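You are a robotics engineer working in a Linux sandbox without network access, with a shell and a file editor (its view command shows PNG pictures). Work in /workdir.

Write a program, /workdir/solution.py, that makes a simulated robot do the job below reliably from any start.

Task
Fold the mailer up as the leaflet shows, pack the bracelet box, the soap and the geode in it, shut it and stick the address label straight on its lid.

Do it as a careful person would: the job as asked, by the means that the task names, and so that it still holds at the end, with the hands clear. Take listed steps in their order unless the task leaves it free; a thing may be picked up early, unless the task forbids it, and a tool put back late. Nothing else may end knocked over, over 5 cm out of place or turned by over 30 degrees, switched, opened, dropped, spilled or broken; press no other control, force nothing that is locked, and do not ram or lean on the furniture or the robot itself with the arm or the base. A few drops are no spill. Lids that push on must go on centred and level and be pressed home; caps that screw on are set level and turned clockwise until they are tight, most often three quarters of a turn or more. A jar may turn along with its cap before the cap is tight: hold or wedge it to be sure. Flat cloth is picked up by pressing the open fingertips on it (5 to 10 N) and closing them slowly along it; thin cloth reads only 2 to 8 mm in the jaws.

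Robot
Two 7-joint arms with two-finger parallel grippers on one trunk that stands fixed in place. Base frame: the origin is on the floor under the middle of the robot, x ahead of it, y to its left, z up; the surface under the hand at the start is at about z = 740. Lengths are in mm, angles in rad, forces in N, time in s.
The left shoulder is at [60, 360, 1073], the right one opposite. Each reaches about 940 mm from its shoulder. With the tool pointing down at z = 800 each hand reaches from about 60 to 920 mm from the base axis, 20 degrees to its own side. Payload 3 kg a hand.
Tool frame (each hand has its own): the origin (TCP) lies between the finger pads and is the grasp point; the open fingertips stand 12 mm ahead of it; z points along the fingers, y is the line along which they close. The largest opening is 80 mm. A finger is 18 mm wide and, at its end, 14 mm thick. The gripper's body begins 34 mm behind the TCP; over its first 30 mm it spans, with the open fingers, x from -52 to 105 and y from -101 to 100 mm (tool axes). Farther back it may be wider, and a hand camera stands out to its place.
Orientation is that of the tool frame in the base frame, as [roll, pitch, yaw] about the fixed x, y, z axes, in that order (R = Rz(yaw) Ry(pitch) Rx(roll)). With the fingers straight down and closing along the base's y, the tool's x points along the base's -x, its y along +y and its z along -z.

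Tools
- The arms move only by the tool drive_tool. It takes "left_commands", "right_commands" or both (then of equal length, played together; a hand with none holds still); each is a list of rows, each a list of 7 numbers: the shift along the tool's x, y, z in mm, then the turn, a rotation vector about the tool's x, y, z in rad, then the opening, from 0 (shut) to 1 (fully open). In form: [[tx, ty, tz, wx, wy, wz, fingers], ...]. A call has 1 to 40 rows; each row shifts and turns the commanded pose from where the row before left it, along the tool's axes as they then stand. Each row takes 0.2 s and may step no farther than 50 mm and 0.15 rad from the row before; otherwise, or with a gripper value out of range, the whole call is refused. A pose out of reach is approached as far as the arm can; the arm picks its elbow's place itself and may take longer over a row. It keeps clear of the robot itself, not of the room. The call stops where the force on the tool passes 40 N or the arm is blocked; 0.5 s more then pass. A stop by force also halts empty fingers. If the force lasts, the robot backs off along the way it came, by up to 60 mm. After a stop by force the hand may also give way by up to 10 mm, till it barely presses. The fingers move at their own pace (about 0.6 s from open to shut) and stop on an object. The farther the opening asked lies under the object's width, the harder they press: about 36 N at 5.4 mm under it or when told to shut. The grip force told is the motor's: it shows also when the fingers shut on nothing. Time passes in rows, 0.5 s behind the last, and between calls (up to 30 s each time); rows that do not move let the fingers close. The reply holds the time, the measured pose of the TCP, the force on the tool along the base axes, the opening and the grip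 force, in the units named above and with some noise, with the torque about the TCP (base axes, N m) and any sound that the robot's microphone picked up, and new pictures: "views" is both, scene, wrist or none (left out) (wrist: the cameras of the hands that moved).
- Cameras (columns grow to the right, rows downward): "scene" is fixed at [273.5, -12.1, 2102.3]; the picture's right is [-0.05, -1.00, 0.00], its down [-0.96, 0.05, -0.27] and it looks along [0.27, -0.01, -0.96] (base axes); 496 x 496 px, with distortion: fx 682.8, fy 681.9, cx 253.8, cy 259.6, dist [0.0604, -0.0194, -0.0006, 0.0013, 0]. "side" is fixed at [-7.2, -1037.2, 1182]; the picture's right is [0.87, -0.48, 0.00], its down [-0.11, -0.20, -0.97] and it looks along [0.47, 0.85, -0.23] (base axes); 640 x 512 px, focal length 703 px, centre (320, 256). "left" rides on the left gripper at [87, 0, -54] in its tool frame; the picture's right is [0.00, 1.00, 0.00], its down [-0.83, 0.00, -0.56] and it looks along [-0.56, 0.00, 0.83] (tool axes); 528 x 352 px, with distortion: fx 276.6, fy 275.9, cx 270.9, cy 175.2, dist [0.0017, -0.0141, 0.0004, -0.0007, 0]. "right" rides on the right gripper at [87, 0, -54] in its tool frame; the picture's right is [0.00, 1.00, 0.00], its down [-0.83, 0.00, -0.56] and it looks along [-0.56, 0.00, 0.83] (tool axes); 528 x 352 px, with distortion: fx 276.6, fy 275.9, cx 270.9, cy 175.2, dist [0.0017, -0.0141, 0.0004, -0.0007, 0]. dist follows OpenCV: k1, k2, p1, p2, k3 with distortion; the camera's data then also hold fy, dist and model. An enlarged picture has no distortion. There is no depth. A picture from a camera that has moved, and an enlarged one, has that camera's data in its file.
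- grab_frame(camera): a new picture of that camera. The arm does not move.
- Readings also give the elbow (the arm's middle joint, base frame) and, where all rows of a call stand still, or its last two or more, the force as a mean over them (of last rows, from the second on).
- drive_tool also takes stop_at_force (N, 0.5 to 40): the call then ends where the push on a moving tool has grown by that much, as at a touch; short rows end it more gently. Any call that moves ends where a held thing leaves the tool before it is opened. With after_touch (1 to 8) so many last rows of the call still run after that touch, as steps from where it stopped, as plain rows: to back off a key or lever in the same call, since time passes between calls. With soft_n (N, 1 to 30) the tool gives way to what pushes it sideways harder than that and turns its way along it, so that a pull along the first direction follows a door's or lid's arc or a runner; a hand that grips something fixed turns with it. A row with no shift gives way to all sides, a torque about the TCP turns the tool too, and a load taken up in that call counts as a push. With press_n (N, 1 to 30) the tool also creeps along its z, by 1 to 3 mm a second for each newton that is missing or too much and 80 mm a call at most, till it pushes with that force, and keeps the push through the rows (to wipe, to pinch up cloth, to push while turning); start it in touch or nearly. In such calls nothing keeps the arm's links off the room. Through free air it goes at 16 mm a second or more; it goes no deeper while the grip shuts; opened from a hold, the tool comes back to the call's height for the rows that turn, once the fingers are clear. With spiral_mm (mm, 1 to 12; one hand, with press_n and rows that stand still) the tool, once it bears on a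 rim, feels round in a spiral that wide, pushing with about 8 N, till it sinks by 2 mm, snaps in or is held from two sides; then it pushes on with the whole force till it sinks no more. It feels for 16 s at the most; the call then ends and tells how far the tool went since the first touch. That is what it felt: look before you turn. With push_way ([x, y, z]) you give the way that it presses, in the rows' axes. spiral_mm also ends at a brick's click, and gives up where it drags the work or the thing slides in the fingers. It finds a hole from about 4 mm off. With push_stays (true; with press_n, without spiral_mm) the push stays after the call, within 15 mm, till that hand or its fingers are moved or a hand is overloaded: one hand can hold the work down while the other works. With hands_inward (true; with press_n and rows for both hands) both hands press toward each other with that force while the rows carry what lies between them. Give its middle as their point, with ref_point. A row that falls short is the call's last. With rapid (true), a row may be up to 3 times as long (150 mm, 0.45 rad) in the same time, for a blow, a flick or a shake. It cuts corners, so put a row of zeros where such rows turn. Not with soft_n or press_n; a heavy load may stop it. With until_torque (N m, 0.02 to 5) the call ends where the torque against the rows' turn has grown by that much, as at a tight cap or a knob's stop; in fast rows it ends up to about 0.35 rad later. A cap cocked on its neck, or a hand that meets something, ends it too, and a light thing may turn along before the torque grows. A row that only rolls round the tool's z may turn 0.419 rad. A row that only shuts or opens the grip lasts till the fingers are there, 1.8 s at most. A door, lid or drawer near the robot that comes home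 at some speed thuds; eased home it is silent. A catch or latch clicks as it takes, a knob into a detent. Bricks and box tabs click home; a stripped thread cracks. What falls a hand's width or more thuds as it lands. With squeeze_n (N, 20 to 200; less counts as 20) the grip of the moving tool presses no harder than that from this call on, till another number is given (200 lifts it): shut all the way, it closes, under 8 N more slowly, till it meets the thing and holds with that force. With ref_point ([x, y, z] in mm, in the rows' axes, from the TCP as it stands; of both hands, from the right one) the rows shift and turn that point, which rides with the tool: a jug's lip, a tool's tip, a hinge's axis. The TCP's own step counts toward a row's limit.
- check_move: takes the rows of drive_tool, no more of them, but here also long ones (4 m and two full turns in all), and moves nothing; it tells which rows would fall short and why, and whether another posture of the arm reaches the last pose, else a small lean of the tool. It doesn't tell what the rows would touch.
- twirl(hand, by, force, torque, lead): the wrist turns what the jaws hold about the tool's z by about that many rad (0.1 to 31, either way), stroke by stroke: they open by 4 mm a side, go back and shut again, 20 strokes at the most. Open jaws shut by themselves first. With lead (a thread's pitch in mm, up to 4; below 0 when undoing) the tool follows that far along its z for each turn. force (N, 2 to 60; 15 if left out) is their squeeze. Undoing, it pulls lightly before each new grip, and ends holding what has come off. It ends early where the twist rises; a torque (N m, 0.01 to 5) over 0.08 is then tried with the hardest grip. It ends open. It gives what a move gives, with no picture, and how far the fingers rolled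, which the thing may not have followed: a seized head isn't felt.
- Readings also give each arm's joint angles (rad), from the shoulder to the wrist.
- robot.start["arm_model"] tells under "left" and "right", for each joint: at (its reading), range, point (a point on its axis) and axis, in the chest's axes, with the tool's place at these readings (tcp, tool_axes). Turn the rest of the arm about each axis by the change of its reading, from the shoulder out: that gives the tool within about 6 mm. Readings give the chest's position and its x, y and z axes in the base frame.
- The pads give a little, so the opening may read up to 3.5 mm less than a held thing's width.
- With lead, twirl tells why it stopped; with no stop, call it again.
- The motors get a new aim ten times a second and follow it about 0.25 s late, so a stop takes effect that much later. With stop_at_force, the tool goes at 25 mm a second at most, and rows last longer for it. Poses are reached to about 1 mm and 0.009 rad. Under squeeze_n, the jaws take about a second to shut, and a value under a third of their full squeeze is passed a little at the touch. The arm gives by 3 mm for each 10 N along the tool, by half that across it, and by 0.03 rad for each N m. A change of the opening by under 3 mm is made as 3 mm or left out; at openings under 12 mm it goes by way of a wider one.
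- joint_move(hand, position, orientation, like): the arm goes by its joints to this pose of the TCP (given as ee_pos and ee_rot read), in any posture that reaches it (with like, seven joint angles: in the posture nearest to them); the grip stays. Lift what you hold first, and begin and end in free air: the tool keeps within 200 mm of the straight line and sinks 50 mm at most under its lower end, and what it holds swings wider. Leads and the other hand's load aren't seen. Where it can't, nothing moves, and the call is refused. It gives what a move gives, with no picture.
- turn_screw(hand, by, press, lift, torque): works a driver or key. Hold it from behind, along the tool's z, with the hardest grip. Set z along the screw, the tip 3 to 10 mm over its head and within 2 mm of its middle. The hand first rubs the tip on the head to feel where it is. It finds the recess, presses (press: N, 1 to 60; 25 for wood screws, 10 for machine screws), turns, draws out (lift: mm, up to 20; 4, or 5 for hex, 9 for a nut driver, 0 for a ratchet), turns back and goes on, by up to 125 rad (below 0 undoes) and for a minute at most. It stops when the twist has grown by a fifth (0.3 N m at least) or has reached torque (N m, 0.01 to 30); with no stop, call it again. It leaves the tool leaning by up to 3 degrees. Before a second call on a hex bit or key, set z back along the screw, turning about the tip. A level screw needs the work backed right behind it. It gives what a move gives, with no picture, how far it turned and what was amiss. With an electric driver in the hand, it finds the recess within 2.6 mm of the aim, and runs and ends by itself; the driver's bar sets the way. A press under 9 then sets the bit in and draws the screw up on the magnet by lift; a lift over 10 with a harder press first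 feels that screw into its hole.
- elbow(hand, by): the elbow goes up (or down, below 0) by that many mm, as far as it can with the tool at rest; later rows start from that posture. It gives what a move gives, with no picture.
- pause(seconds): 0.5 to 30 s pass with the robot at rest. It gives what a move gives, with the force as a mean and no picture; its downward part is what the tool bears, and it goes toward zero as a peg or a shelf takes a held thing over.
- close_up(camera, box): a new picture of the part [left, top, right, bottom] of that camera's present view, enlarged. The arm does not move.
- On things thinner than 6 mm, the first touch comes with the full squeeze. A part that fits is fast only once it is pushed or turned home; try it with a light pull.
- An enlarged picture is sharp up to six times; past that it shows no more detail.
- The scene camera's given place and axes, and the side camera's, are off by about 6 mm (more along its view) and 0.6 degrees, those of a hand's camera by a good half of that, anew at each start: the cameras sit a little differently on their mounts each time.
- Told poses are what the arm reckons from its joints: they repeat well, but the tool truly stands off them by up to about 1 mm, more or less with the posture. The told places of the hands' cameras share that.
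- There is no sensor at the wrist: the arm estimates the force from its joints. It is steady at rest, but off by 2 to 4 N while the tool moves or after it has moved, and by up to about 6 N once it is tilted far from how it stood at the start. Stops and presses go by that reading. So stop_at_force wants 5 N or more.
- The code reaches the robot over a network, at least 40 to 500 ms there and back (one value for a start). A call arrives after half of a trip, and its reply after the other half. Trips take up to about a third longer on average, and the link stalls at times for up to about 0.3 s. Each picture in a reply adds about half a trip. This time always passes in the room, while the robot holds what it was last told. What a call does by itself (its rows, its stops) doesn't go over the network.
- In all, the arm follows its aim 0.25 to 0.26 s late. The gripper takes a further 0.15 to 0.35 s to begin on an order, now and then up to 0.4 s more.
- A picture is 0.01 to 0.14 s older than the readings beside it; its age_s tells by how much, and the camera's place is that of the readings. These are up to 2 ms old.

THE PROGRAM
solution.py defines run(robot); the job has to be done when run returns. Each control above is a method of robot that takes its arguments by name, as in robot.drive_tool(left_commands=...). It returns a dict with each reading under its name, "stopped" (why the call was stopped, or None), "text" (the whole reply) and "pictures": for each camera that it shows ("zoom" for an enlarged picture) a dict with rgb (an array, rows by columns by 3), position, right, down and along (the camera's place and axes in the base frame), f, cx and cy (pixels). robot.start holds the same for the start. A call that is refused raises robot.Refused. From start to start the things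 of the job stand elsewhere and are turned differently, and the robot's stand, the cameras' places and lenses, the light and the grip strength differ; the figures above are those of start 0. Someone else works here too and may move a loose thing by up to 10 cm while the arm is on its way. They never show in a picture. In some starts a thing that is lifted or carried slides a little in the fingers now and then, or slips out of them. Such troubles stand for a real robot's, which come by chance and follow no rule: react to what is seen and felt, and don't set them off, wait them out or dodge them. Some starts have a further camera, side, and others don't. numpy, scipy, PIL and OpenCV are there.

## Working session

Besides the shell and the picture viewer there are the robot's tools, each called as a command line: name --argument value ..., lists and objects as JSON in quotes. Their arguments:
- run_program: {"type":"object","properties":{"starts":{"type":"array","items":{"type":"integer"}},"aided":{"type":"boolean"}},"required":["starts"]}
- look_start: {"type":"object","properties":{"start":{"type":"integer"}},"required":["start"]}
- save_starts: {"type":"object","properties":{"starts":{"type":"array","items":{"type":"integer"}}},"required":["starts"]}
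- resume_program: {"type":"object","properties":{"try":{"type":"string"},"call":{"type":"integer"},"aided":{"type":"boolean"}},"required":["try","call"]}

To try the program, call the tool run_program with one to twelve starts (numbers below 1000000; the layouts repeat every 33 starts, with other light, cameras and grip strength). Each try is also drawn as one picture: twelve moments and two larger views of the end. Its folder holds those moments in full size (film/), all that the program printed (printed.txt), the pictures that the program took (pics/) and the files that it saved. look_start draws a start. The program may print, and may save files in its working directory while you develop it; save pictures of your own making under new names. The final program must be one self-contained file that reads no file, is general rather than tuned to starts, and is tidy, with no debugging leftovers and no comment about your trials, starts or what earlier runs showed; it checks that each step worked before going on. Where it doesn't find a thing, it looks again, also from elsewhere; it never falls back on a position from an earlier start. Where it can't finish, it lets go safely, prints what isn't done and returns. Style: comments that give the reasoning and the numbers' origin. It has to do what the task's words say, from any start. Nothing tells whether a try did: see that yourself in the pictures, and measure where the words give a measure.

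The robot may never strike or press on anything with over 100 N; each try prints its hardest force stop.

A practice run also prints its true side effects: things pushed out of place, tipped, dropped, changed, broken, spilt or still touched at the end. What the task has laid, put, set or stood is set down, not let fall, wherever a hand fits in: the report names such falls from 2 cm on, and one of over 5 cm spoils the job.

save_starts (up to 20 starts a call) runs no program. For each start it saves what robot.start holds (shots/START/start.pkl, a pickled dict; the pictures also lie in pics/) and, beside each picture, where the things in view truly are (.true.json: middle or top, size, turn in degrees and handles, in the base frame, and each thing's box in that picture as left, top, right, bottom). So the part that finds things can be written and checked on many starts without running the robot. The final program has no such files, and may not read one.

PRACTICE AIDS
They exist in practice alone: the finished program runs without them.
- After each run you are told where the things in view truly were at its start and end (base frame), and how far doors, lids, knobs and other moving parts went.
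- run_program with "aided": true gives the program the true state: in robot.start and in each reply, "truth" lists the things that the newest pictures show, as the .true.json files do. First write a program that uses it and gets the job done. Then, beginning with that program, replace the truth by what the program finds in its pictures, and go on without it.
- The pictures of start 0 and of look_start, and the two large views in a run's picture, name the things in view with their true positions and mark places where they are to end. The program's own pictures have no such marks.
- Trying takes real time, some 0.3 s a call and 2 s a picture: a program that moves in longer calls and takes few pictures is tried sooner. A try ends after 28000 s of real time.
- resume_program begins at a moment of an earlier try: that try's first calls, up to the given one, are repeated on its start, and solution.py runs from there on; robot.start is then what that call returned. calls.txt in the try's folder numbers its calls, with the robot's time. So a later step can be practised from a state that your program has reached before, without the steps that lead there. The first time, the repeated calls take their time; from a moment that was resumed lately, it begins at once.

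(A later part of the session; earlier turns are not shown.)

```bash
cd /workdir && sed -n 1,440p src/e_steps.py
```

```text
# ---------------------------------------------------------------- the job

# Where each good is set down (u, v), how high the fingertips then are, and whether it is held across its length.
# The knuckles must stay 3 mm off the side walls, the hand's body over them, and the fingers over the bracelet box.
PACKING = {'bracelet box': (-24., 3., 20.5, False), 'soap': (22., 28., 25., True), 'geode': (25., -18., 25., True)}
PACKING_LEAN = 12.                      # toward the robot, so that the hand stays off the open lid
SIDE_VIEW = (105, 46, 420)
LOW_VIEW = (90, 32, 330)                # shows a lid that stands ajar
ROLLING_ELBOWS = 100.                   # the hands work farther apart on the side walls than on the others
TOUCH = 8.                              # N, twice the error of the force reading in motion
SEATED = 1.9                            # tabs that miss their slots keep a wall 2.4 mm up; the arm's reading errs by 1 mm
GOODS_GRIP = 20.                        # N, the least there is: the bracelet box is a light carton


class Job:
    """The steps of the leaflet.

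    A crease springs back to about 0.6 of the angle it was held at for five seconds, so whatever is to stand
    square is folded to 140 degrees or more. The box weighs little and follows any finger that slides on it,
    so one hand holds it while the other folds, or the two push against each other."""

    def __init__(self, robot):
        self.robot = robot
        self.room = Room()
        self.arms = Arms(robot, self.room)
        self.cameras = {name: Camera(name) for name in ('scene', *HANDS)}
        self.overview = self.places = self.in_use = self.skew = None
        self.others = []                # what the mailer's state would be if the last moves have failed
        self.carried = None             # the good in the left hand and its pose in the tool frame
        self.loose = set()              # the creases whose angles are followed in the pictures
        self.creased = set()            # the ears that have been overfolded for the full time

    # ------------------------------------------------------------ looking

    def frame(self):
        return frame_of(self.room.mailer)

    def angle(self, name):
        return self.room.mailer.get(name, 0.)

    def is_at(self, place, distance, turn):
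        x, y, yaw = (self.room.mailer[key] - value for key, value in place.items())
        return np.hypot(x, y) < distance and abs(wrap(yaw)) < turn

    def expect(self, changes):
        """Notes what a move should have done. The next look weighs that against the state before it."""
        self.others = self.others or [self.room.mailer]
        self.room.mailer = {**self.room.mailer, **changes}
        self.loose |= set(changes) & set(PANELS)

    def view(self, camera, around=None):
        """A new picture; for the scene camera, of the 700 mm around a place if one is given."""
        if around is None:
            picture = self.robot.grab_frame(camera=camera)['pictures'][camera]
        else:
            pixel, depth = self.overview.project(around)
            size = np.array(self.overview.shape[::-1]) - 1
            half = min(350 * self.overview.focal[0] / depth, size.min() / 2)
            pixel = np.clip(pixel, half, size - half)
            picture = self.robot.close_up(camera=camera, box=[int(c) for c in (*pixel - half, *pixel + half)])['pictures']['zoom']
        return View(picture, self.cameras[camera], np.vstack([self.arms.balls(hand, False) for hand in HANDS]))

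    def stand_by(self, **places):
        """Takes hands to where their cameras see the mailer: bearing on the hand's own side, elevation, distance."""
        target = middle_of(self.room.mailer) * [1, 1, 0] + [0, 0, TABLE + 45]
        self.arms.travel({hand: camera_pose(hand, target, OUTWARD[hand] * turn, *rest) for hand, (turn, *rest) in places.items()},
                         {hand: 80. for hand in places if self.arms.load[hand] is None})
        for hand in places:
            self.arms.straighten(hand)

    def look(self, hands=HANDS, held=False, also=None):
        """Measures the mailer anew. Where the other hand holds it, only its folds can have changed."""
        spread = {name: 3. if name.endswith('top') else 12. for name in sorted(self.loose)}     # a wall's top is too narrow to see
        spread.update({} if held else {'x': 12., 'y': 12., 'yaw': 5.})
        more = []
        if also:
            self.stand_by(**dict.fromkeys(hands, also))
            more = [self.view(hand) for hand in hands]
        for place in (SIDE_VIEW, (125, 52, 420), (85, 56, 420)):
            self.stand_by(**dict.fromkeys(hands, place))
            views = [self.view('scene', middle_of(self.room.mailer))] + [self.view(hand) for hand in hands] + more
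            guesses = [self.room.mailer] + self.others
            if not self.loose:
                guesses += filter(None, [find_blank(views)])
            state = follow(views, guesses, spread)
            if state:
                self.room.mailer, self.others = state, []
                return views
        raise Trouble('the mailer is not seen as it should be')

    def scan(self):
        """Pictures of the whole table, each set from elsewhere than the last."""
        for x, y, turn in ((430, 330, 180), (420, 180, 200), (520, 470, 150), (600, 260, 180)):
            self.arms.travel({hand: tip([x, OUTWARD[hand] * y, TABLE + 320], down(OUTWARD[hand] * turn)) for hand in HANDS},
                             dict.fromkeys(HANDS, 80.))
            yield [self.view(camera) for camera in self.cameras]

    def note_good(self, name, views):
        place = spot_good(views, name)
        if place is not None:
            seen = [frame for frame in (measure_good(view, name, place) for view in views[::-1]) if frame is not None]
            self.room.goods[name] = seen[0] if seen else flat(*place, 0)
        return place is not None

    def survey(self, attempt):
        """Finds everything, and corrects the cameras' places on the flat blank, seen from several sides."""
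        room, cameras = self.room, list(self.cameras.values())
        spread = {'x': 20., 'y': 20., 'yaw': 5.}
        for views in self.scan():
            self.overview = views[0]
            blank = find_blank(views)
            if blank:
                break
        else:
            raise Trouble('the mailer is not found')
        room.mailer = fit_edges(views, blank, spread, cameras)[0]
        far, aside, near, behind = (90, 38, 470), (70, 45, 430), (140, 58, 230), (180, 66, 420)
        for left, right in ((behind, far), (near, aside), (far, behind), (aside, near), (SIDE_VIEW, SIDE_VIEW)):
            self.stand_by(left=left, right=right)
            views += [self.view(hand) for hand in HANDS]
        views.append(self.view('scene'))
        room.mailer = fit_edges(views, room.mailer, spread, cameras)[0]
        if min(agreement([view], room.mailer) for view in views[3:]) < .85:
            raise Trouble('the mailer moved while it was being measured')
        scans = self.scan()
        while True:
            labels = [label for label in map(find_label, views) if label is not None]
            if all([self.note_good(name, views) for name in GOODS]) and labels:
                break
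            more = next(scans, None)
            if more is None:
                raise Trouble('not all of the goods and the label are found')
            views += more
        room.label = max(labels, key=lambda a: sum(np.linalg.norm((a - b)[:2, 3]) < 25 for b in labels))      # most views agree on it
        room.chart(views)
        self.places = work_places(room)
        return True

    # ------------------------------------------------------------ the goods

    def grasp_of(self, name, good, packing):
        """The pose and opening with the most room around the fingers."""
        lengthwise = packing and PACKING[name][3]
        arm = good[:2, 3] - SHOULDER['left']
        lean = ramp(np.linalg.norm(arm), 770, 0, 815, 8, 900, 28)       # leaning back gains reach
        options = []
        for camera in bearing(good[:, int(lengthwise)]) + np.array([90, 270]):
            R = down(camera, camera, PACKING_LEAN) if packing and not self.in_box(good) else down(camera, bearing(-arm), lean)
            P = tip([*good[:2, 3], TABLE + (17.5 if self.in_box(good) else 9)], R)
            for spare in (22, 12):
                opening = min(80., GOODS[name][lengthwise] + spare)
                balls = balls_at(P, opening)
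                gap = (np.minimum(self.room.goods_gaps(balls[:, :3], name), self.room.fixed_gaps(balls[:, :3])) - balls[:, 3]).min()
                options.append((min(gap, 6) + spare / 10 - max(abs(wrap(camera - 170)) - 80, 0), P, opening))
        return max(options, key=lambda option: option[0])[1:]

    def in_box(self, good):
        u, v = (np.linalg.inv(self.frame()) @ good)[:2, 3]
        return self.angle('front') > 45 and abs(u) < 85 and abs(v) < 53

    def seek_good(self, name):
        for views in self.scan():
            if self.note_good(name, views):
                return
        raise Trouble(f'the {name} is not found')

    def sight(self, name, packing):
        """Follows a good with the left hand till its camera has it straight below, and gives the good's pose."""
        room = self.room
        if name not in room.goods:
            self.seek_good(name)
        for height in (120, 120, 150, 100, 170):
            thought = room.goods[name]
            self.arms.travel({'left': raised(self.grasp_of(name, thought, packing)[0], height + 60 * self.in_box(thought))}, {'left': 80.})
            good = measure_good(self.view('left'), name, thought[:2, 3])
            if good is None:
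                self.seek_good(name)
                continue
            room.goods[name] = good
            if np.linalg.norm(good[:2, 3] - thought[:2, 3]) < 15 and abs(wrap(bearing(good[:, 0]) - bearing(thought[:, 0]), -90, 180)) < 35:
                return good
        raise Trouble(f'the {name} is not seen well enough to be taken')

    def take(self, name, packing):
        """Picks a good up with the left hand. It may be moved meanwhile, so the last look is from just over it."""
        room, arms = self.room, self.arms
        for _ in range(2):
            good = self.sight(name, packing)
            grasp, opening = self.grasp_of(name, good, packing)
            del room.goods[name]
            arms.travel({'left': raised(grasp, 70 if self.in_box(good) else 35)}, {'left': opening})
            last = spot_good([self.view('left')], name)
            if last is not None and np.linalg.norm(last - good[:2, 3]) < 12:
                break
            room.goods[name] = good
        room.goods.pop(name, None)
        arms.move({'left': grasp}, 5, stop_at_force=TOUCH)
        arms.grip('left', 0., squeeze_n=GOODS_GRIP)
        if not GOODS[name][0] - 8 < arms.opening('left') < GOODS[name][1] + 8:
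            arms.grip('left', opening)
            raise Trouble(f'the {name} is not in the jaws')
        held = np.linalg.inv(grasp) @ good
        self.carried = name, held
        arms.load['left'] = np.c_[apply(held, [[0, s * (GOODS[name][1] / 2 - 22), 14] for s in SIDE]), [28, 28]]
        arms.move({'left': raised(grasp, 75 if self.in_box(good) else 50)})

    def put(self, path, early):
        """Brings the carried good down along the path, or till it touches, and opens the jaws just enough.

        A good that has slid down in the fingers touches sooner. More than `early` mm sooner, it has met something else."""
        arms, above = self.arms, self.arms.aim['left'][2, 3]
        if self.has_slipped():
            raise Trouble(f'the {self.carried[0]} slipped out of the fingers')
        try:
            arms.move({'left': path}, 5, stop_at_force=TOUCH)
        except Knock:
            if arms.pose('left')[2, 3] > path[-1][2, 3] + early:
                raise
        arms.load['left'] = self.carried = None
        arms.grip('left', arms.opening('left') + 8)
        arms.move({'left': raised(arms.aim['left'], above - arms.aim['left'][2, 3])})

    def has_slipped(self):
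        return self.arms.opening('left') < GOODS[self.carried[0]][0] - 8

    def park(self):
        """Sets the carried good down out of the way, turned so that the hand can take it again with its camera toward the robot."""
        (name, held), arms = self.carried, self.arms
        spot = parking_place(self.room, name, arms.pose('left')[:2, 3], self.in_use)
        yaws = (0, 180) if PACKING[name][3] else (90, -90)
        place = min((flat(*spot, yaw) for yaw in yaws), key=lambda frame: (frame @ np.linalg.inv(held))[:2, 0] @ unit(-45))
        arms.travel({'left': raised(place @ np.linalg.inv(held), 40)})
        self.put([raised(place @ np.linalg.inv(held), 1)], 25)
        self.room.goods[name] = place

    def clear_ground(self, attempt):
        """Moves the goods that lie on the blank, in the way of the folding or at the end of the arm's reach."""
        room = self.room
        self.in_use = ground_in_use(room, plan_slides(room, room.mailer, self.places['walls'], False), self.places)
        for name in sorted(GOODS, key=lambda name: -room.goods[name][1, 3] if name in room.goods else -1e4):
            if name not in room.goods:
                self.seek_good(name)
            place = room.goods[name][:2, 3]
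            cell = tuple(np.rint((place - room.GRID[0, 0, :2]) / room.CELL).astype(int))
            if self.in_use[cell] < np.hypot(*GOODS[name][:2]) / 2 + 12 or np.linalg.norm(place - SHOULDER['left']) > 765:
                self.take(name, False)
                self.park()
        self.look()
        return True

    def lies_well(self, name, good):
        """Whether a good is in the box and clear of where the lid's wings and tuck flap come down."""
        short, long, _ = GOODS[name]
        outline = [[short / 2 * cos(a), long / 2 * sin(a), 0] for a in range(0, 360, 15)] if name == 'geode' else [
            [s * short / 2, t * long / 2, 0] for s in SIDE for t in SIDE]
        u, v, _ = apply(np.linalg.inv(self.frame()) @ good, outline).T
        return np.abs(u).max() < 81 and v.min() > -50 and v.max() < 60

    def pack(self, name):
        """The bracelet box goes on the left, the soap behind on the right and the geode in front of it."""
        room, arms = self.room, self.arms
        u, v, z, lengthwise = PACKING[name]
        self.stand_by(right=SIDE_VIEW)
        if name not in room.goods:
            self.seek_good(name)
        if self.lies_well(name, room.goods[name]):
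            del room.goods[name]
            return True
        palm = room.goods[name][:3, 3] + [0, 0, 9 + PALM]
        if mailer_gaps(room.mailer, palm) < HAND_ROOM and not self.in_box(room.goods[name]):
            self.move_box(place_aside(room, palm))      # the good has fallen beside the box, whose walls would stop the hand
        self.take(name, True)
        self.look(['right'])
        M = self.frame()
        # Each comes down 4 mm nearer the front than it is to lie, clear of the wall or good behind it.
        path = [M @ tip([u, v - back, z], down(-90, -90, PACKING_LEAN)) for back in (4 * lengthwise, 0)]
        arms.travel({'left': raised(path[0], 70)})
        self.put(path, 13)              # the soap, the lowest of the goods, is 18 mm high
        if name == 'bracelet box':
            # With a finger on its left it could not be set near the wall, so it is pushed there.
            beside, there = (M @ tip([middle + GOODS[name][0] / 2 + 14, v, 17.5], down(-90)) for middle in (u + 7, -45))
            arms.travel({'left': raised(beside, 60)}, {'left': 0.})
            arms.move({'left': beside}, 5, stop_at_force=TOUCH)
            arms.move({'left': there}, 4)
            arms.move({'left': [moved(there, 5 * M[:3, 0]), raised(there, 60)]})
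        arms.travel({'left': M @ tip([u, v + 25, 200], down(-90))}, {'left': 80.})
        good = measure_good(self.view('left'), name, apply(M, [u, v, 0])[:2], TABLE + CARD)
        if good is None:
            raise Trouble(f'the {name} is not seen in the box')
        if not self.lies_well(name, good):
            room.goods[name] = good
        return name not in room.goods

    # ------------------------------------------------------------ the flat blank

    def slide_blank(self, attempt):
        """Slides the blank between the two hands until its lid lies to the left.

        Only so can the arms reach under the front wall and the lid, each from its own side."""
        room, arms = self.room, self.arms
        for _ in range(5):
            if self.is_at(self.places['walls'], 10, 4):
                return True
            pair, stop = plan_slides(room, room.mailer, self.places['walls'])[0]
            M = self.frame()
            apart = {hand: M @ P for hand, P in squeezing(pair, -9).items()}
            arms.travel({hand: raised(P, 28) for hand, P in apart.items()}, SQUEEZE_JAWS)
            higher = arms.feel({hand: apart[hand] for hand, point in zip(apart, pair) if apply(M, [*point, 0])[0] > room.edge + 15})
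            if max(higher.values(), default=0) > 2.2:
                raise Trouble('a finger came down on the card')

            def squeeze(frames, push, z=1.1):
                return {hand: [raised(frame @ P, z + higher.get(hand, .5)) for frame in frames]
                        for hand, P in squeezing(pair, push).items()}
            arms.move(squeeze([M], -9))
            arms.move(squeeze([M], 2.5), 3)                 # about 4 N from each side
            frames = between(room.mailer, stop, int(abs(wrap(stop['yaw'] - room.mailer['yaw'])) / 3) + 2)
            self.expect(stop)
            arms.move(squeeze(frames, 2.5), 12)
            arms.move(squeeze(frames[-1:], -7), 4)
            arms.move(squeeze(frames[-1:], -7, 28))
            self.look()
        return False

    # ------------------------------------------------------------ front and back wall

    def hold(self, hand, place, depth, opening=80., pull=0., elbow=0.):
        """Presses the mailer on the table with about 2.3 N for each mm of depth, and pulls along v with 2 N for each mm.

        The table's friction bears only 9 N, so the pull takes up half of the push that is to come."""
        self.arms.travel({hand: raised(place, 28)}, {hand: opening}, elbow)
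        self.arms.land({hand: place}, depth)
        if pull:
            self.arms.move({hand: moved(self.arms.aim[hand], pull * self.frame()[:3, 1])}, 1.5)

    def ease(self, hand, dz):
        """Aims a hand that presses at where it stands, `dz` higher."""
        self.arms.move({hand: raised(moved(self.arms.aim[hand], self.arms.give(hand)), dz)}, 4)

    def let_go(self, hand):
        self.ease(hand, 1)
        self.arms.move({hand: raised(self.arms.aim[hand], 26)})

    def lift_edge(self, hand, crease, way, length, attempt):
        """No finger gets under flat card. So one presses on the cut edge and carries it up by friction,
        along the panel's own arc, to 46 degrees. The panel then stays some 20 degrees up."""
        arms, M = self.arms, self.frame()

        def at(angle, push):
            return M @ at_edge(crease, way, length, angle, push)
        arms.travel({hand: raised(at(0, -7), 28)}, {hand: 80.})
        M = raised(M, arms.feel({hand: raised(at(0, -7), -.6)})[hand] - .2)
        arms.move({hand: at(0, -7)})
        outward = way * M[:3, 1]
        for push in (3.5, 5, 6.5):
            arms.move({hand: at(0, push)}, 1.5)
            if arms.give(hand) @ outward > 1.5:
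                break
        M = moved(M, outward * (arms.give(hand) @ outward - push))      # the edge is where the finger stopped
        push = min(4.2 + .5 * attempt, 5.2)                            # 9 N or more
        arms.move({hand: [at(angle, push) for angle in (0, 3, 7, 12, 18, 24, 30, 36, 41, 46 + 2 * attempt)]})
        arms.pause(2)
        arms.move({hand: [at(38, push), at(30, push), at(28, -10), raised(at(28, -14), 20)]})

    def fold_front(self, attempt):
        arms, M = self.arms, self.frame()
        self.hold('left', M @ holding(10, 1, 23), 11, pull=-2, elbow=ELBOWS_OUT)
        if self.angle('front') < 14:
            self.lift_edge('right', -54, -1, WALL_LENGTH, attempt)
            self.expect({'front': 20.})
            self.look(['right'], held=True)
        if self.angle('front') >= 14:
            first = max(16.5, self.angle('front') - 10)
            arms.travel({'right': raised(M @ under_front(first, 26, 8, 74), 15)}, {'right': 80.}, ELBOWS_OUT)
            arms.move({'right': [M @ under_front(first, 26, 8, length) for length in (72, 58.5)]}, 5)
            self.expect({'front': 81.})
            arms.move({'right': [M @ under_front(angle, ramp(angle, 20, 26, 60, 35, 130, 40), ramp(angle, 20, 8, 140, 12))
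                                 for angle in np.linspace(first + 6, 140, 17)]})
            arms.pause(5)
            arms.move({'right': [M @ under_front(angle, 35, 10) for angle in (130, 115, 100, 85, 70)] + [M @ under_front(62, 35, 0, 80)]})
        self.let_go('left')
        self.look()
        return self.angle('front') > 72

    def curl_tuck(self, attempt):
        """Raises the far end of the lid so that fingers get under it on their way to the back wall."""
        self.hold('right', self.frame() @ holding(155, -1, 22), 12, pull=2)
        self.lift_edge('left', 215.5, 1, TUCK_LENGTH, attempt)
        self.expect({'tuck': 23.})
        self.let_go('right')
        self.look()
        return self.angle('tuck') > 16

    def fold_back(self, attempt):
        """Lifts the lid until the back wall's crease has taken a set, then pushes on the back wall itself.

        A finger that slides across a crease catches in it, so it lets go and starts again in between."""
        arms, M = self.arms, self.frame()

        def push(*points):
            arms.move({'left': [M @ under_back(*point) for point in points]}, 12)
        self.hold('right', M @ holding(-28, -1, 18), 12, pull=2, elbow=ELBOWS_OUT)
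        if self.angle('back') < 33:
            if self.angle('back') < 12:
                arms.travel({'left': M @ underneath(287, 32, 1, 24)}, {'left': 80.}, ELBOWS_OUT)
                arms.move({'left': [M @ underneath(v, z, 1, 24) for v, z in ((276, 20), (273, 10), (260, 10))]}, 6)
            else:
                arms.travel({'left': M @ under_back(self.angle('back') - 6, 250)}, {'left': 80.}, ELBOWS_OUT)
            angles = [angle for angle in (5, 8, 12, 18, 24, *range(32, 89, 7)) if angle > self.angle('back') - 8]
            self.expect({'back': 42., 'lid': 0., 'tuck': 22.})
            push(*((angle, ramp(angle, 5, 205, 12, 198, 30, 189, 60, 182)) for angle in angles))
            arms.pause(4)
            push(*((angle, 182) for angle in (78, 66, 54, 42, 32)), (26, 240))
            self.look(['left'], held=True)
        if self.angle('back') >= 33:
            nose = WALL_LENGTH * unit(self.angle('back')) + LID_LENGTH * unit(self.angle('back') + self.angle('lid'))
            first = min(bearing(nose) - 9, 45)
            arms.travel({'left': M @ under_back(first, 235)}, {'left': 80.}, ELBOWS_OUT)
            self.expect({'back': 74., 'lid': -22., 'tuck': 22.})
            push(*((angle, 125) for angle in np.linspace(first, 82, 8)), (84, 100, 45), (84, 72, 45), (92, 62, 45),
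                 (100, 54, 45), (108, 52, 45), (116, 51, 45), (124, 50, 45), (131, 49, 42), (136, 48, 40))
            arms.pause(5)
            push(*((angle, 48, 42) for angle in (128, 115, 100, 85, 70)), (50, 70, 42), (30, 125), (22, 230))
        self.let_go('right')
        self.look()
        return self.angle('back') > 62 and self.angle('front') > 70

    def move_box(self, goal):
        """Takes the front wall as a handle and draws the box to a place, its lid away from the robot."""
        arms, start = self.arms, self.room.mailer
        if self.is_at(goal, 25, 8):
            return True
        handle = tip([25, -54, 43], down(180))       # card that covers the whole pad may cling to it when it is let go
        aside = ramp(max(start['y'], goal['y']), 150, -4, 270, 20)      # the right arm has to pass the left one
        arms.travel({'left': rest_pose('left', aside), 'right': raised(self.frame() @ handle, 50)}, {'right': 60.})
        arms.move({'right': self.frame() @ handle}, 8)
        arms.grip('right', 0., squeeze_n=20)
        if arms.opening('right') < 1:
            raise Trouble('the front wall is not in the jaws')
        self.expect(goal)
```

```bash
cd /workdir && sed -n 440,894p src/e_steps.py
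```

```text
        self.expect(goal)
        turns = np.linspace(start['yaw'], goal['yaw'], int(abs(start['yaw'] - goal['yaw']) / 3) + 2)
        arms.move({'right': [flat(goal['x'], goal['y'], yaw) @ handle for yaw in turns]}, 12)
        arms.grip('right', 60.)
        arms.move({'right': raised(arms.aim['right'], 50)})
        self.look()
        return self.is_at(goal, 25, 8)

    # ------------------------------------------------------------ ears and side walls

    def hold_flap(self, s):
        self.hold(HAND_ON[s], self.frame() @ tip([s * 178, 0, CARD], down(90 - 90 * s)), 12)

    def fold_ears(self, s):
        """One hand holds the far side flap down, the other folds the two ears in."""
        self.hold_flap(-s)
        for name, fold in ((SIDE[s] + 'back ear', self.push_back_ear), (SIDE[s] + 'front ear', self.turn_front_ear)):
            if name not in self.creased or self.angle(name) < 72:
                fold(s, name)
                self.look([HAND_ON[s]])
        self.let_go(HAND_ON[-s])
        return min(self.angle(SIDE[s] + name) for name in EARS.values()) > 72

    def push_back_ear(self, s, name):
        arms, M, hand = self.arms, self.frame(), HAND_ON[s]
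        first = max(0., self.angle(name) - 15)
        start = M @ behind_ear(s, first, 16)
        arms.travel({hand: moved(start, s * 25 * M[:3, 0])}, {hand: 0.})
        arms.move({hand: start})
        self.expect({name: 82.})
        arms.move({hand: [M @ behind_ear(s, angle) for angle in np.linspace(first, 140, 11)]})
        arms.pause(5)
        self.creased.add(name)
        arms.move({hand: [M @ behind_ear(s, angle) for angle in (125, 110, 95, 80, 65)]})
        arms.move({hand: moved(arms.aim[hand], s * 40 * M[:3, 0] + [0, 0, 60])})

    def turn_front_ear(self, s, name):
        """A push on a front ear would fold its wall instead, so it is pinched and turned about its crease.

        This ear hardly shows in the outline, so the jaws tell where it is: they catch it up to 45 degrees off their aim."""
        arms, M, hand = self.arms, self.frame(), HAND_ON[s]
        first = np.clip(self.angle(name), 0, 70)
        arms.travel({hand: raised(M @ astride_ear(s, first), 40)}, {hand: 70.})
        arms.move({hand: M @ astride_ear(s, first)}, 8)
        arms.grip(hand, 0., squeeze_n=20)
        if arms.opening(hand) < 1:
            self.room.mailer[name] = 85. * (first < 35)
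            raise Trouble(f'the {name} is not in the jaws')
        self.room.mailer[name] = 85.
        arms.move({hand: [M @ astride_ear(s, angle) for angle in np.linspace(first, 144, 14)]})
        arms.pause(5)
        if arms.opening(hand) < 1:
            raise Trouble(f'the {name} slid out of the jaws')
        self.creased.add(name)
        arms.move({hand: [M @ astride_ear(s, angle) for angle in (130, 115, 100, 88)]})
        arms.grip(hand, 30.)
        arms.move({hand: raised(arms.aim[hand], 45)})

    def raise_flaps(self, attempt):
        """Lifts both side flaps by their tips at once, so that the two pushes cancel.

        The first lift only curls the tips up; the second takes them with the fingers' flat sides."""
        arms, M = self.arms, self.frame()
        shift = dict.fromkeys(HANDS, np.zeros(3))

        def both(points, step=10.):
            arms.move({HAND_ON[s]: [moved(M @ beside_flap(s, *point), shift[HAND_ON[s]]) for point in points] for s in SIDE}, step)

        def by_edge(angle, push):
            return 93 + (120.2 - push) * cos(angle) + .9 * sin(angle), 1.5 + (120.2 - push) * sin(angle) - .9 * cos(angle)

        def by_side(angle):
            return (93 + ramp(angle, 2, 118, 15, 116.5, 40, 117, 90, 118) * cos(angle) + 1.5 * sin(angle),
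                    118 * sin(angle) - ramp(angle, 2, 3.5, 40, 4, 70, 4.5))
        arms.travel({HAND_ON[s]: M @ beside_flap(s, 222, 28) for s in SIDE}, dict.fromkeys(HANDS, 80.))
        higher = arms.feel({HAND_ON[s]: M @ beside_flap(s, 222, 0) for s in SIDE})
        shift = {hand: np.array([0, 0, higher[hand] - .2]) for hand in HANDS}
        both([by_edge(0, -8)])
        both([by_edge(0, 3)], 2)
        for s in SIDE:                  # the tips are where the fingers stopped
            give = arms.give(HAND_ON[s]) @ M[:3, 0] * s
            shift[HAND_ON[s]] += s * M[:3, 0] * np.clip(give - 3 - .5 * attempt, -2.5, 1.5)
        self.expect({SIDE[s] + name: angle for s in SIDE for name, angle in (('outer', 33.), ('top', 10.), ('inner', 4.))})
        both([by_edge(angle, 3) for angle in (0, 2, 5, 9, 14, 19)])
        arms.pause(1)
        both([by_edge(14, 3), by_edge(9, 3), by_edge(6, -8), (222, 8)])
        both([(222, 1)], 1.5)
        both([(211, 1)], 2)
        both([by_side(angle) for angle in (4, 7, 11, 15, 20, 25, 30, 36, 42, 48, 54, 61, 68, 75)], 15)
        arms.pause(3)
        both([by_side(angle) for angle in (65, 55, 45, 38)] + [(215, 62), (230, 80)], 15)
        self.look()
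        return all(self.flap_height(s) > 50 for s in SIDE)

    def flap_height(self, s):
        return past_flap_tip(*(self.angle(SIDE[s] + name) for name in FLAP), 0, 0)[1]

    def draw_ears(self, s):
        """Presses a fingertip on the top corner of each ear on one side and draws the two together.

        That stands front and back wall square, which they don't by themselves, and holds the box."""
        arms, M, hand = self.arms, self.frame(), HAND_ON[s]
        frames = panel_frames({**self.room.mailer, 'x': 0., 'y': 0., 'yaw': 0.})
        back, front = (apply(frames[SIDE[s] + name], [s * EAR_CORNER[0], t * EAR_CORNER[1], CARD / 2]) for t, name in EARS.items())
        u, v, z = (back + front) / 2 - [0, 0, TABLE]
        start = np.array([v, z, np.clip(back[1] - front[1] - 14, 44, 80)])
        square = np.array([0, 55, 44])                  # the corners of square walls lie 55 high and 59 apart
        self.hold(hand, M @ on_side(s, abs(u), v, z), 5, start[2], elbow=ROLLING_ELBOWS)
        pressed = arms.aim[hand][:3, 3] - (M @ on_side(s, abs(u), v, z))[:3, 3]
        for share in (.25, .5, .75, 1):
            v, z, opening = start + share * (square - start)
            arms.move({hand: moved(M @ on_side(s, abs(u), v, z), (1 + share) * pressed)}, 1.5, {hand: opening})
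        self.expect({'front': 86., 'back': 86.})

    def roll_over(self, s, v):
        """Stands a side wall up and folds its inner wall down over the ears, ending with the jaws astride both."""
        arms, M, hand = self.arms, self.frame(), HAND_ON[s]
        folds = [self.angle(SIDE[s] + name) for name in FLAP]

        def flap(*folds, lean=20):
            return M @ beside_flap(s, *past_flap_tip(*folds, lean), lean, v=v)
        if sum(folds[1:]) < 70:
            # Under a low flap the hand leans less, or its outer finger would meet the table.
            entry = flap(folds[0] - 6, *folds[1:], 18, lean=ramp(self.flap_height(s), 35, 0, 65, 15))
            arms.travel({hand: moved(entry, s * 30 * M[:3, 0])}, elbows=ROLLING_ELBOWS)
            arms.move({hand: entry})
            arms.move({hand: [flap(*point) for point in (
                (35, 10, 4, 18), (45, 13, 5, 18), (53, 16, 6, 18), (60, 18, 6, 18), (68, 20, 7, 17), (75, 22, 7, 17), (83, 24, 8, 16),
                (90, 26, 8, 16), (91, 33, 10, 15), (91, 42, 13, 15), (91, 47, 15, 14), (91, 53, 20, 14)) if point[0] > folds[0]]}, 12)
        else:                           # it was rolled before and has sprung open
            over = M @ beside_flap(s, 48, 70, 24, v=v)
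            arms.travel({hand: over @ pose([0, 0, -60])}, elbows=ROLLING_ELBOWS)
            arms.move({hand: over}, 6)
        self.expect_wall(s)
        # As the jaws narrow, the outer finger comes in beside the wall and the inner one folds the flap down.
        for opening in (60., 48., 38.):
            arms.move({hand: M @ beside_flap(s, 48, 70, 24, opening, v)}, 5, {hand: opening})
        if arms.opening(hand) > 45:
            raise Trouble(f'the {SIDE[s]}flap is wedged between the fingers')
        arms.move({hand: [M @ beside_flap(s, u, z, lean, 38, v) for u, z, lean in ((45, 55, 12), (44, 40, 0), (44, 18, 0))]}, 4)

    def expect_wall(self, s):
        names = [SIDE[s] + name for name in FLAP]
        self.expect(dict.fromkeys(names, 90.))
        self.others.append({**self.room.mailer, **dict(zip(names, (52., 46., 58.)))})       # rolled and sprung open

    def roll_side(self, s):
        """One hand holds the box; the other rolls a side wall and presses its tabs into their slots."""
        arms, M, hand, v = self.arms, self.frame(), HAND_ON[s], -8

        def astride(u, z):
            return M @ tip([s * u, v, z], down(-90))
        self.stand_by(**{hand: SIDE_VIEW})
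        second = self.side_stands(-s)
        if second:
            self.hold(opposite(hand), M @ on_side(-s, 89, -28, WALL_TOP), 10, 0., elbow=ROLLING_ELBOWS)
        else:
            self.draw_ears(-s)          # the wall's top only passes the ears of square walls
        if self.side_stands(s):         # from an earlier try; not being home, it may have sprung open meanwhile
            self.expect_wall(s)
            self.look([hand], held=True)
        if self.side_stands(s):
            arms.travel({hand: astride(80, 95)}, {hand: 50.}, ROLLING_ELBOWS)
            self.expect_wall(s)
            arms.move({hand: astride(80, 18)}, 4, stop_at_force=TOUCH)
        else:
            self.roll_over(s, v)
        self.ease(opposite(hand), 3 if second else -1.5)        # the jaws centre the box, which would jolt a hand that pressed on it
        arms.move({hand: astride(84, 18)}, 8, {hand: 26.})
        palm, home = astride(89.5, WALL_TOP - PALM), False
        for _ in range(5):
            # The tabs scrape over the base on their way to the slots. That takes a firm squeeze, or several.
            arms.move({hand: astride(89.5, 18)}, 8, {hand: 0.}, squeeze_n=75)
            arms.pause(.5)
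            if arms.opening(hand) < 11:         # outer wall, ear and inner wall are 10 mm together
                arms.grip(hand, 0., squeeze_n=20)
                arms.land({hand: palm}, 9)      # the fingers drag the tabs into the slots' mouths ...
                arms.grip(hand, 13.5)
                arms.move({hand: raised(arms.aim[hand], -2)}, 1)        # ... and the palm presses them home
                home = arms.pose(hand)[2, 3] - palm[2, 3] < SEATED
                arms.move({hand: astride(89.5, 18)}, 4)
            if home:
                break
            arms.grip(hand, 26.)
        arms.grip(hand, 80.)                # wide, or a wall that springs open would be lifted along
        arms.move({hand: astride(89.5, 95)})
        self.let_go(opposite(hand))
        self.look()
        if home and self.angle(SIDE[s] + 'outer') > 83:         # the outline hardly shows the inner wall, but it was felt
            self.room.mailer.update({SIDE[s] + name: 90. for name in FLAP})
        return home and self.side_stands(s)

    def side_stands(self, s):
        return self.angle(SIDE[s] + 'outer') > 83 and self.angle(SIDE[s] + 'top') + self.angle(SIDE[s] + 'inner') > 150

    def press_side(self, s):
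        """Presses a wall's top with about 25 N. It is home where the fingers sink to the wall's height."""
        arms, hand = self.arms, HAND_ON[s]
        top = self.frame() @ tip([s * 88, 0, 62], down(-90, -90, 8))
        arms.travel({hand: raised(top, 25)}, {hand: 0.})
        arms.land({hand: top}, 12)
        home = arms.pose(hand)[2, 3] - top[2, 3] < SEATED
        self.let_go(hand)
        return home

    def seat_sides(self, attempt):
        for s in (1, -1):
            if not (self.side_stands(s) and self.press_side(s)):
                self.roll_side(s)
                return False
            self.stand_by(**{HAND_ON[s]: SIDE_VIEW})
        self.room.mailer.update({SIDE[s] + name: angle for s in SIDE for name, angle in (
            ('outer', 90.), ('top', 93.), ('inner', 87.), ('front ear', 90.), ('back ear', 90.))}, front=90., back=90.)
        self.loose = {'lid', 'tuck'}
        self.look()
        return True

    # ------------------------------------------------------------ the lid

    def fold_tuck(self, attempt):
        """Presses the tuck flap's edge toward the lid's crease. The push goes down into the box, so it needs no holding."""
        self.look()
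        arms, M = self.arms, self.frame()
        chord = LID_LENGTH * unit(0) + TUCK_LENGTH * unit(self.angle('tuck'))
        length, slope = np.linalg.norm(chord), 90 + self.angle('lid') + bearing(chord)

        def at(angle, distance):
            return M @ tip([0, *(LID_CREASE + distance * unit(angle))], down(180))
        arms.travel({'left': at(slope, length + 25)}, {'left': 0.})
        arms.move({'left': at(slope, length + 4)}, 8)
        arms.move({'left': at(slope, length - 4)}, 2)
        self.expect({'tuck': 91., 'lid': -22.})
        arms.move({'left': [at(ramp(distance, 100, 92, length, slope), distance) for distance in np.linspace(length - 4, 75, 20)]}, 4)
        arms.pause(5)
        arms.move({'left': at(92, 150)})
        self.look()
        return self.angle('tuck') > 80

    def fold_wing(self, s):
        """One hand stands the lid upright and presses on its top edge, the other sweeps the wing in."""
        arms, M, hand = self.arms, self.frame(), HAND_ON[s]
        other, name, slope = opposite(hand), SIDE[s] + 'wing', 90 + self.angle('lid')

        def on_nose(angle, dz):
            return raised(M @ tip([0, *(LID_CREASE + 105.5 * unit(angle))], down(-90)), dz)
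        self.hold(other, on_nose(slope, 0), 2)
        arms.move({other: [on_nose(angle, -3) for angle in np.linspace(slope, 88, 5)]}, 8)
        arms.move({other: on_nose(88, -9)}, 2)
        self.expect({'lid': -2.})
        first = max(0., self.angle(name) - 15)
        arms.travel({hand: moved(M @ at_wing(s, first, 15), s * 40 * M[:3, 0])}, {hand: 0.})
        self.expect({name: 89.})
        arms.move({hand: [M @ at_wing(s, first, 15)] + [M @ at_wing(s, angle) for angle in np.linspace(first, 153, 13)]})
        arms.pause(5)
        arms.move({hand: [M @ at_wing(s, angle) for angle in (140, 120, 100, 80)] + [moved(M @ at_wing(s, 80), s * 50 * M[:3, 0])]}, 12)
        self.let_go(other)
        self.expect({'lid': -13.})
        self.look()
        return self.angle(name) > 80

    def lower_lid(self, attempt):
        """Draws the lid forward with a fingertip pressed on its top edge: a level push would slide the box."""
        arms, M, rise = self.arms, self.frame(), 90 - self.angle('lid')

        def on_nose(angle, gap):        # with the rear one of the open fingers
            return M @ tip([0, *(LID_CREASE + (105.5 + gap) * unit(180 - angle) - [47, 0])], down(180))
        arms.travel({'left': raised(on_nose(rise, 0), 28)}, {'left': 80.})
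        arms.land({'left': on_nose(rise, 0)}, 3)
        self.expect({'lid': 30.})
        arms.move({'left': [on_nose(angle, ramp(angle, 54, -1, 75, -3)) for angle in np.linspace(rise, 35, 11)]}, 8)
        arms.pause(4)
        arms.move({'left': [on_nose(angle, -1) for angle in (42, 50, 58, 66)] + [on_nose(70, 10), raised(on_nose(70, 10), 20)]}, 8)
        self.look()
        return self.angle('lid') > 15

    def shut_lid(self, attempt):
        """With one finger on the lid and one on the tuck flap, bends the flap in so that it passes the front wall."""
        arms, M = self.arms, self.frame()
        rise, tuck = 94 - self.angle('lid'), self.angle('tuck')
        if rise > 20:
            start = M @ astride_nose(max(rise, 48), tuck, 45)[0]
            arms.travel({'left': start @ pose([0, 0, -45])}, {'left': 45.})
            arms.move({'left': start})
            self.expect({'lid': 90., 'tuck': 90., 'left wing': 90., 'right wing': 90.})
            arms.move({'left': [M @ astride_nose(angle, tuck, 45)[0] for angle in np.linspace(max(rise, 48), 46, 4)]}, 6)
            for rises, tuck in (((42,), 100), ((37, 32, 27, 22, 17), 115)):
                opening = astride_nose(30, tuck)[1]
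                arms.move({'left': [M @ astride_nose(angle, tuck)[0] for angle in rises]}, 3, {'left': opening})
            lean = np.degrees(np.arccos(-arms.aim['left'][2, 2]))
            arms.move({'left': [M @ astride_nose(angle, tuck, opening, tilt)[0]
                                 for angle, tilt in ((15, .7 * lean), (13, .3 * lean), (11, 0), (8, -8))]}, 3)
            arms.move({'left': M @ astride_nose(-6, tuck, opening, -8)[0]}, 2)
            self.let_go('left')
        self.expect({'lid': 90.})
        self.hold('left', M @ tip([0, -25, LID_TOP], down(180)), 7, 0.)
        arms.pause(5)
        self.let_go('left')
        self.look(also=LOW_VIEW)
        return self.is_shut()

    def is_shut(self):
        return min(self.angle(name) for name in ('lid', 'tuck', 'left wing', 'right wing')) > 80

    # ------------------------------------------------------------ the label

    def seek_label(self):
        room = self.room
        for turn, elevation, distance in ((200, 68, 240), (240, 62, 300), (170, 70, 380)):
            self.arms.travel({'right': camera_pose('right', room.label[:3, 3], bearing(room.label[:, 0]) + turn, elevation, distance)}, {'right': 80.})
            view = self.view('right')
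            label = find_label(view)
            if label is not None:
                finer = find_label(view, label[:2, 3], 80)
                return label if finer is None else finer
        return None

    def peel_label(self, attempt):
        """Pinches the corner that stands out of the feeder, from the right, and peels the label up."""
        room, arms = self.room, self.arms
        label = self.seek_label()
        if label is None:
            raise Trouble('the label is not seen on the feeder')
        room.label = label

        self.skew = next((skew for skew in range(0, 40, 5) if reach_left('right', label @ at_label(skew, 55, 14)) > 15), 40)

        def at(back, z):
            return label @ at_label(self.skew, back, z)
        arms.travel({'right': at(55, 14)}, {'right': 24.})
        arms.move({'right': [at(32, 2), at(-2, -1.5)]}, 6)        # the lower finger passes 4 mm under the label's edge
        arms.move({'right': at(-1.5, 4)}, 2)
        arms.move({'right': at(-1, 7)}, 2, {'right': 14.})
        arms.move({'right': at(0, 10)}, 2, {'right': 0.}, squeeze_n=20)
        arms.move({'right': [at(4, 18), at(8, 30)]}, 3)
        arms.move({'right': [at(14, 45), at(20, 60), at(25, 80), at(30, 110)]}, 5)
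        arms.load['right'] = np.array([[-19, 0, 35, 28], [-19, 0, 68, 30]], float)
        if find_label(self.view('scene', label[:3, 3]), label[:2, 3], 80) is None:
            return True
        arms.load['right'] = None
        return False

    def on_lid(self, hand, u, v=LABEL_PLACE[1]):
        """The edge of closed fingertips on the shut lid, each hand leant to its own side."""
        side = 180 if hand == 'left' else 0
        return self.frame() @ tip([u, v, LID_TOP], down(side, side, 45 if hand == 'left' else 25), x=8)

    def label_on_lid(self, views):
        """How the label lies off its place on the lid, or None if it is not there."""
        return next((patch for view in views for patch in white_patches(view, self.frame() @ LABEL_ON_LID, 90)), None)

    def label_in_hand(self):
        """How the label sits in the right hand's fingers, off the way it was meant to be pinched."""
        meant = self.arms.pose('right') @ np.linalg.inv(at_label(self.skew, 2, 0, 90))
        for side, elevation in ((90, 48), (120, 55), (70, 40)):
            self.arms.travel({'left': camera_pose('left', meant[:3, 3], side, elevation, 270)}, {'left': 80.})
            for patch in white_patches(self.view('left'), meant, 75):
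                return patch
        raise Trouble('the label is not seen in the fingers')

    def lay_label(self, attempt):
        """The glue would pull the lid up and drag the box, so the left hand holds the lid and then the label."""
        arms = self.arms
        if self.label_on_lid(self.look(['left'])) is not None and arms.load['right'] is None:
            return True
        arms.travel({'right': raised(self.frame() @ laying_label(self.skew, 52), 28)})
        M = self.frame() @ LABEL_ON_LID @ np.linalg.inv(LABEL_ON_LID @ self.label_in_hand())

        def at(*place):
            return M @ laying_label(self.skew, *place)
        self.hold('left', self.on_lid('left', -72), 5, 0.)
        arms.move({'right': raised(at(52), 28)}, 6)
        arms.move({'right': at(52)}, 6)
        arms.load['right'] = None
        arms.move({'right': [at(height) for height in (47, 42, 36, 30, 24, 18)]}, 2.5)
        pin = self.on_lid('left', *(LABEL_PLACE + [-32, 20 * sin(self.skew)]))
        arms.move({'left': [raised(self.on_lid('left', -72), 12), raised(pin, 12)]}, 8)
        arms.land({'left': pin}, 5)
        arms.move({'right': at(20)}, 2, {'right': 13.})
        arms.move({'right': at(20, 30)}, 1.5)
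        arms.move({'right': at(55, 60)})
        self.let_go('left')
        return True

    def smooth_label(self, attempt):
        """Wipes the label down from its fixed end, in lanes as wide as the closed fingers."""
        arms = self.arms
        self.look()
        self.hold('left', self.on_lid('left', -72), 8, 0.)
        for v in LABEL_PLACE[1] + np.array([0, -13, 13]):
            start, end = (self.on_lid('right', LABEL_PLACE[0] + u, v) for u in (-41, 47))
            arms.travel({'right': raised(start, 15)}, {'right': 0.})
            higher = arms.feel({'right': start})['right']
            arms.move({'right': raised(end, higher - 2.5)}, 5)
            arms.move({'right': raised(end, 15)}, 5)
        self.let_go('left')
        label = self.label_on_lid(self.look(also=LOW_VIEW))
        return self.is_shut() and label is not None and abs(bearing(label[:, 0])) < 5

    # ------------------------------------------------------------ the order of the steps

    def steps(self):
        """What is to be done, at which work place, how, and in how many tries at most."""
        return [
            ('find the things', None, self.survey, 3),
            ('clear the ground', None, self.clear_ground, 6),
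            ('slide the blank into place', None, self.slide_blank, 6),
            ('fold the front wall', 'walls', self.fold_front, 5),
            ('raise the end of the lid', 'walls', self.curl_tuck, 5),
            ('fold the back wall', 'walls', self.fold_back, 4),
            ('turn the box', None, lambda attempt: self.move_box(self.places['sides']), 3),
            ('fold the right ears', 'sides', lambda attempt: self.fold_ears(1), 4),
            ('fold the left ears', 'sides', lambda attempt: self.fold_ears(-1), 4),
            ('raise the side flaps', 'sides', self.raise_flaps, 5),
            ('roll the right wall', 'sides', lambda attempt: self.roll_side(1), 4),
            ('roll the left wall', 'sides', lambda attempt: self.roll_side(-1), 4),
            ('press the side walls home', None, self.seat_sides, 3),
            ('draw the box to the middle', None, lambda attempt: self.move_box(self.places['lid']), 3),
            *((f'pack the {name}', None, lambda attempt, name=name: self.pack(name), 5) for name in PACKING),
            ('fold the tuck flap', 'lid', self.fold_tuck, 4),
            ('fold the left wing', 'lid', lambda attempt: self.fold_wing(-1), 3),
            ('fold the right wing', 'lid', lambda attempt: self.fold_wing(1), 3),
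            ('lower the lid', None, self.lower_lid, 3),
            ('shut the lid', None, self.shut_lid, 4),
            ('peel the label off', None, self.peel_label, 4),
            ('lay the label on the lid', None, self.lay_label, 2),
            ('smooth the label down', None, self.smooth_label, 2)]

    def recover(self):
        """Gets the hands clear, puts down what is carried and finds the mailer again."""
        arms = self.arms
        arms.withdraw()
        if self.carried and self.has_slipped():
            arms.load['left'] = self.carried = None
        if self.carried:
            self.park()
        if self.places:
            self.look()

    def attempt(self, what, place, step, tries):
        for attempt in range(tries):
            try:
                if self.carried or self.others:         # the last recovery was cut short
                    self.recover()
                if place and not self.is_at(self.places[place], 35, 12):
                    self.slide_blank(attempt) if self.angle('front') < 45 else self.move_box(self.places[place])
                if step(attempt):
                    return True
                print(f'{what}: not right yet')
            except (Trouble, self.robot.Refused) as trouble:
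                print(f'{what}: {trouble}')
                try:
                    self.recover()
                except (Trouble, self.robot.Refused) as further:
                    print(f'{what}: {further}')
        return False
```

```bash
cd /workdir && tail -n +1 runs/114_start70/calls.txt | cut -c1-200 | sed -n 40,110p; ls runs/114_start70/pics | tail -20; ls runs/114_start112/pics | tail -60 | grep png; cat dev/build.py
```

```text
40 41.5 s check_move
41 45.7 s drive_tool
42 47.9 s drive_tool
43 49.0 s drive_tool
44 50.4 s drive_tool
45 50.5 s check_move
46 56.3 s drive_tool
47 56.5 s grab_frame
48 56.7 s check_move
49 58.9 s drive_tool
50 59.1 s grab_frame
51 61.5 s drive_tool
52 63.7 s drive_tool
53 65.4 s drive_tool
54 65.5 s check_move
55 73.0 s drive_tool
56 75.4 s drive_tool
57 76.6 s drive_tool
58 78.1 s drive_tool
59 78.2 s check_move
60 83.0 s drive_tool
61 83.2 s grab_frame
62 83.4 s check_move
63 85.8 s drive_tool
64 86.0 s grab_frame
65 88.3 s drive_tool
66 90.3 s drive_tool
67 91.9 s drive_tool
68 105.0 s drive_tool
69 107.5 s joint_move
70 108.6 s pause
71 109.7 s drive_tool
72 111.0 s joint_move
73 112.1 s pause
74 113.2 s drive_tool
75 114.5 s joint_move
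76 115.6 s pause
77 116.7 s drive_tool
78 118.0 s joint_move
79 119.1 s pause
80 120.2 s drive_tool
81 121.5 s joint_move
82 122.6 s pause
83 123.7 s drive_tool
84 124.9 s joint_move
85 126.0 s pause
86 127.2 s drive_tool
87 128.4 s joint_move
88 129.5 s pause
89 130.6 s drive_tool
90 131.9 s joint_move
91 133.0 s pause
92 134.1 s drive_tool
93 135.3 s joint_move
94 136.5 s pause
95 137.6 s drive_tool
96 138.8 s joint_move
97 139.9 s pause
98 141.1 s drive_tool
99 142.3 s joint_move
100 143.4 s pause
101 144.5 s drive_tool
102 145.7 s joint_move
103 146.9 s pause
104 148.0 s drive_tool
105 149.2 s joint_move
028_right.json
028_right.png
032_left.json
032_left.png
033_right.json
033_right.png
034_scene.json
034_scene.png
038_left.json
038_left.png
041_left.json
041_left.png
055_left.json
055_left.png
058_left.json
058_left.png
072_left.json
072_left.png
076_left.json
076_left.png
665_scene.png
666_left.png
667_right.png
670_scene.png
671_left.png
672_right.png
675_scene.png
676_left.png
677_right.png
682_zoom.png
683_left.png
684_right.png
689_scene.png
690_left.png
691_right.png
696_scene.png
697_left.png
698_right.png
701_scene.png
702_left.png
703_right.png
706_scene.png
707_left.png
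708_right.png
713_zoom.png
714_left.png
715_right.png
719_zoom.png
720_left.png
721_right.png
"""build.py [final] | [run=NNN step=K] [last=K] [tries=N] [trace=a,b]"""
import sys,glob,pickle,base64
src=''.join(open(f).read()+'\n' for f in sorted(glob.glob('/workdir/src/[a-f]_*.py')))
import re
src=re.sub(r'\n{4,}','\n\n\n',src).rstrip()+'\n'
if 'final' not in sys.argv:
    a=dict(x.split('=') for x in sys.argv[1:])
    state,first='',0
    if 'run' in a:
        d="/workdir/runs/"+a["run"].replace("/","_start") if "/" in a["run"] else glob.glob("/workdir/runs/"+a["run"]+"_*")[0]
        raw=open(f"{d}/state_{a['step']}.pkl",'rb').read(); first=pickle.loads(raw)['call']; state=base64.b64encode(raw).decode()
        print('resume',d.split('/')[-1],first)
    src+=f"\nFIRST_CALL={first}\nSHIFT={a.get('shift',0)}\nLAST_STEP={a.get('last',99)}\nMAX_TRIES={a.get('tries',9)}\nTRACE={[t for t in a.get('trace','').split(',') if t]}\nSPLIT={[t for t in a.get('split','').split(',') if t]}\nSTATE={state!r}\nARM_MODEL={pickle.load(open('/workdir/shots/0/start.pkl','rb'))['arm_model']!r}\n"+open('/workdir/dev/z_dev.py').read()+('\n'+open('/workdir/dev/'+a['exp']+'.py').read() if 'exp' in a else '')
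compile(src,'solution.py','exec')
open('/workdir/solution.py','w').write(src)
```

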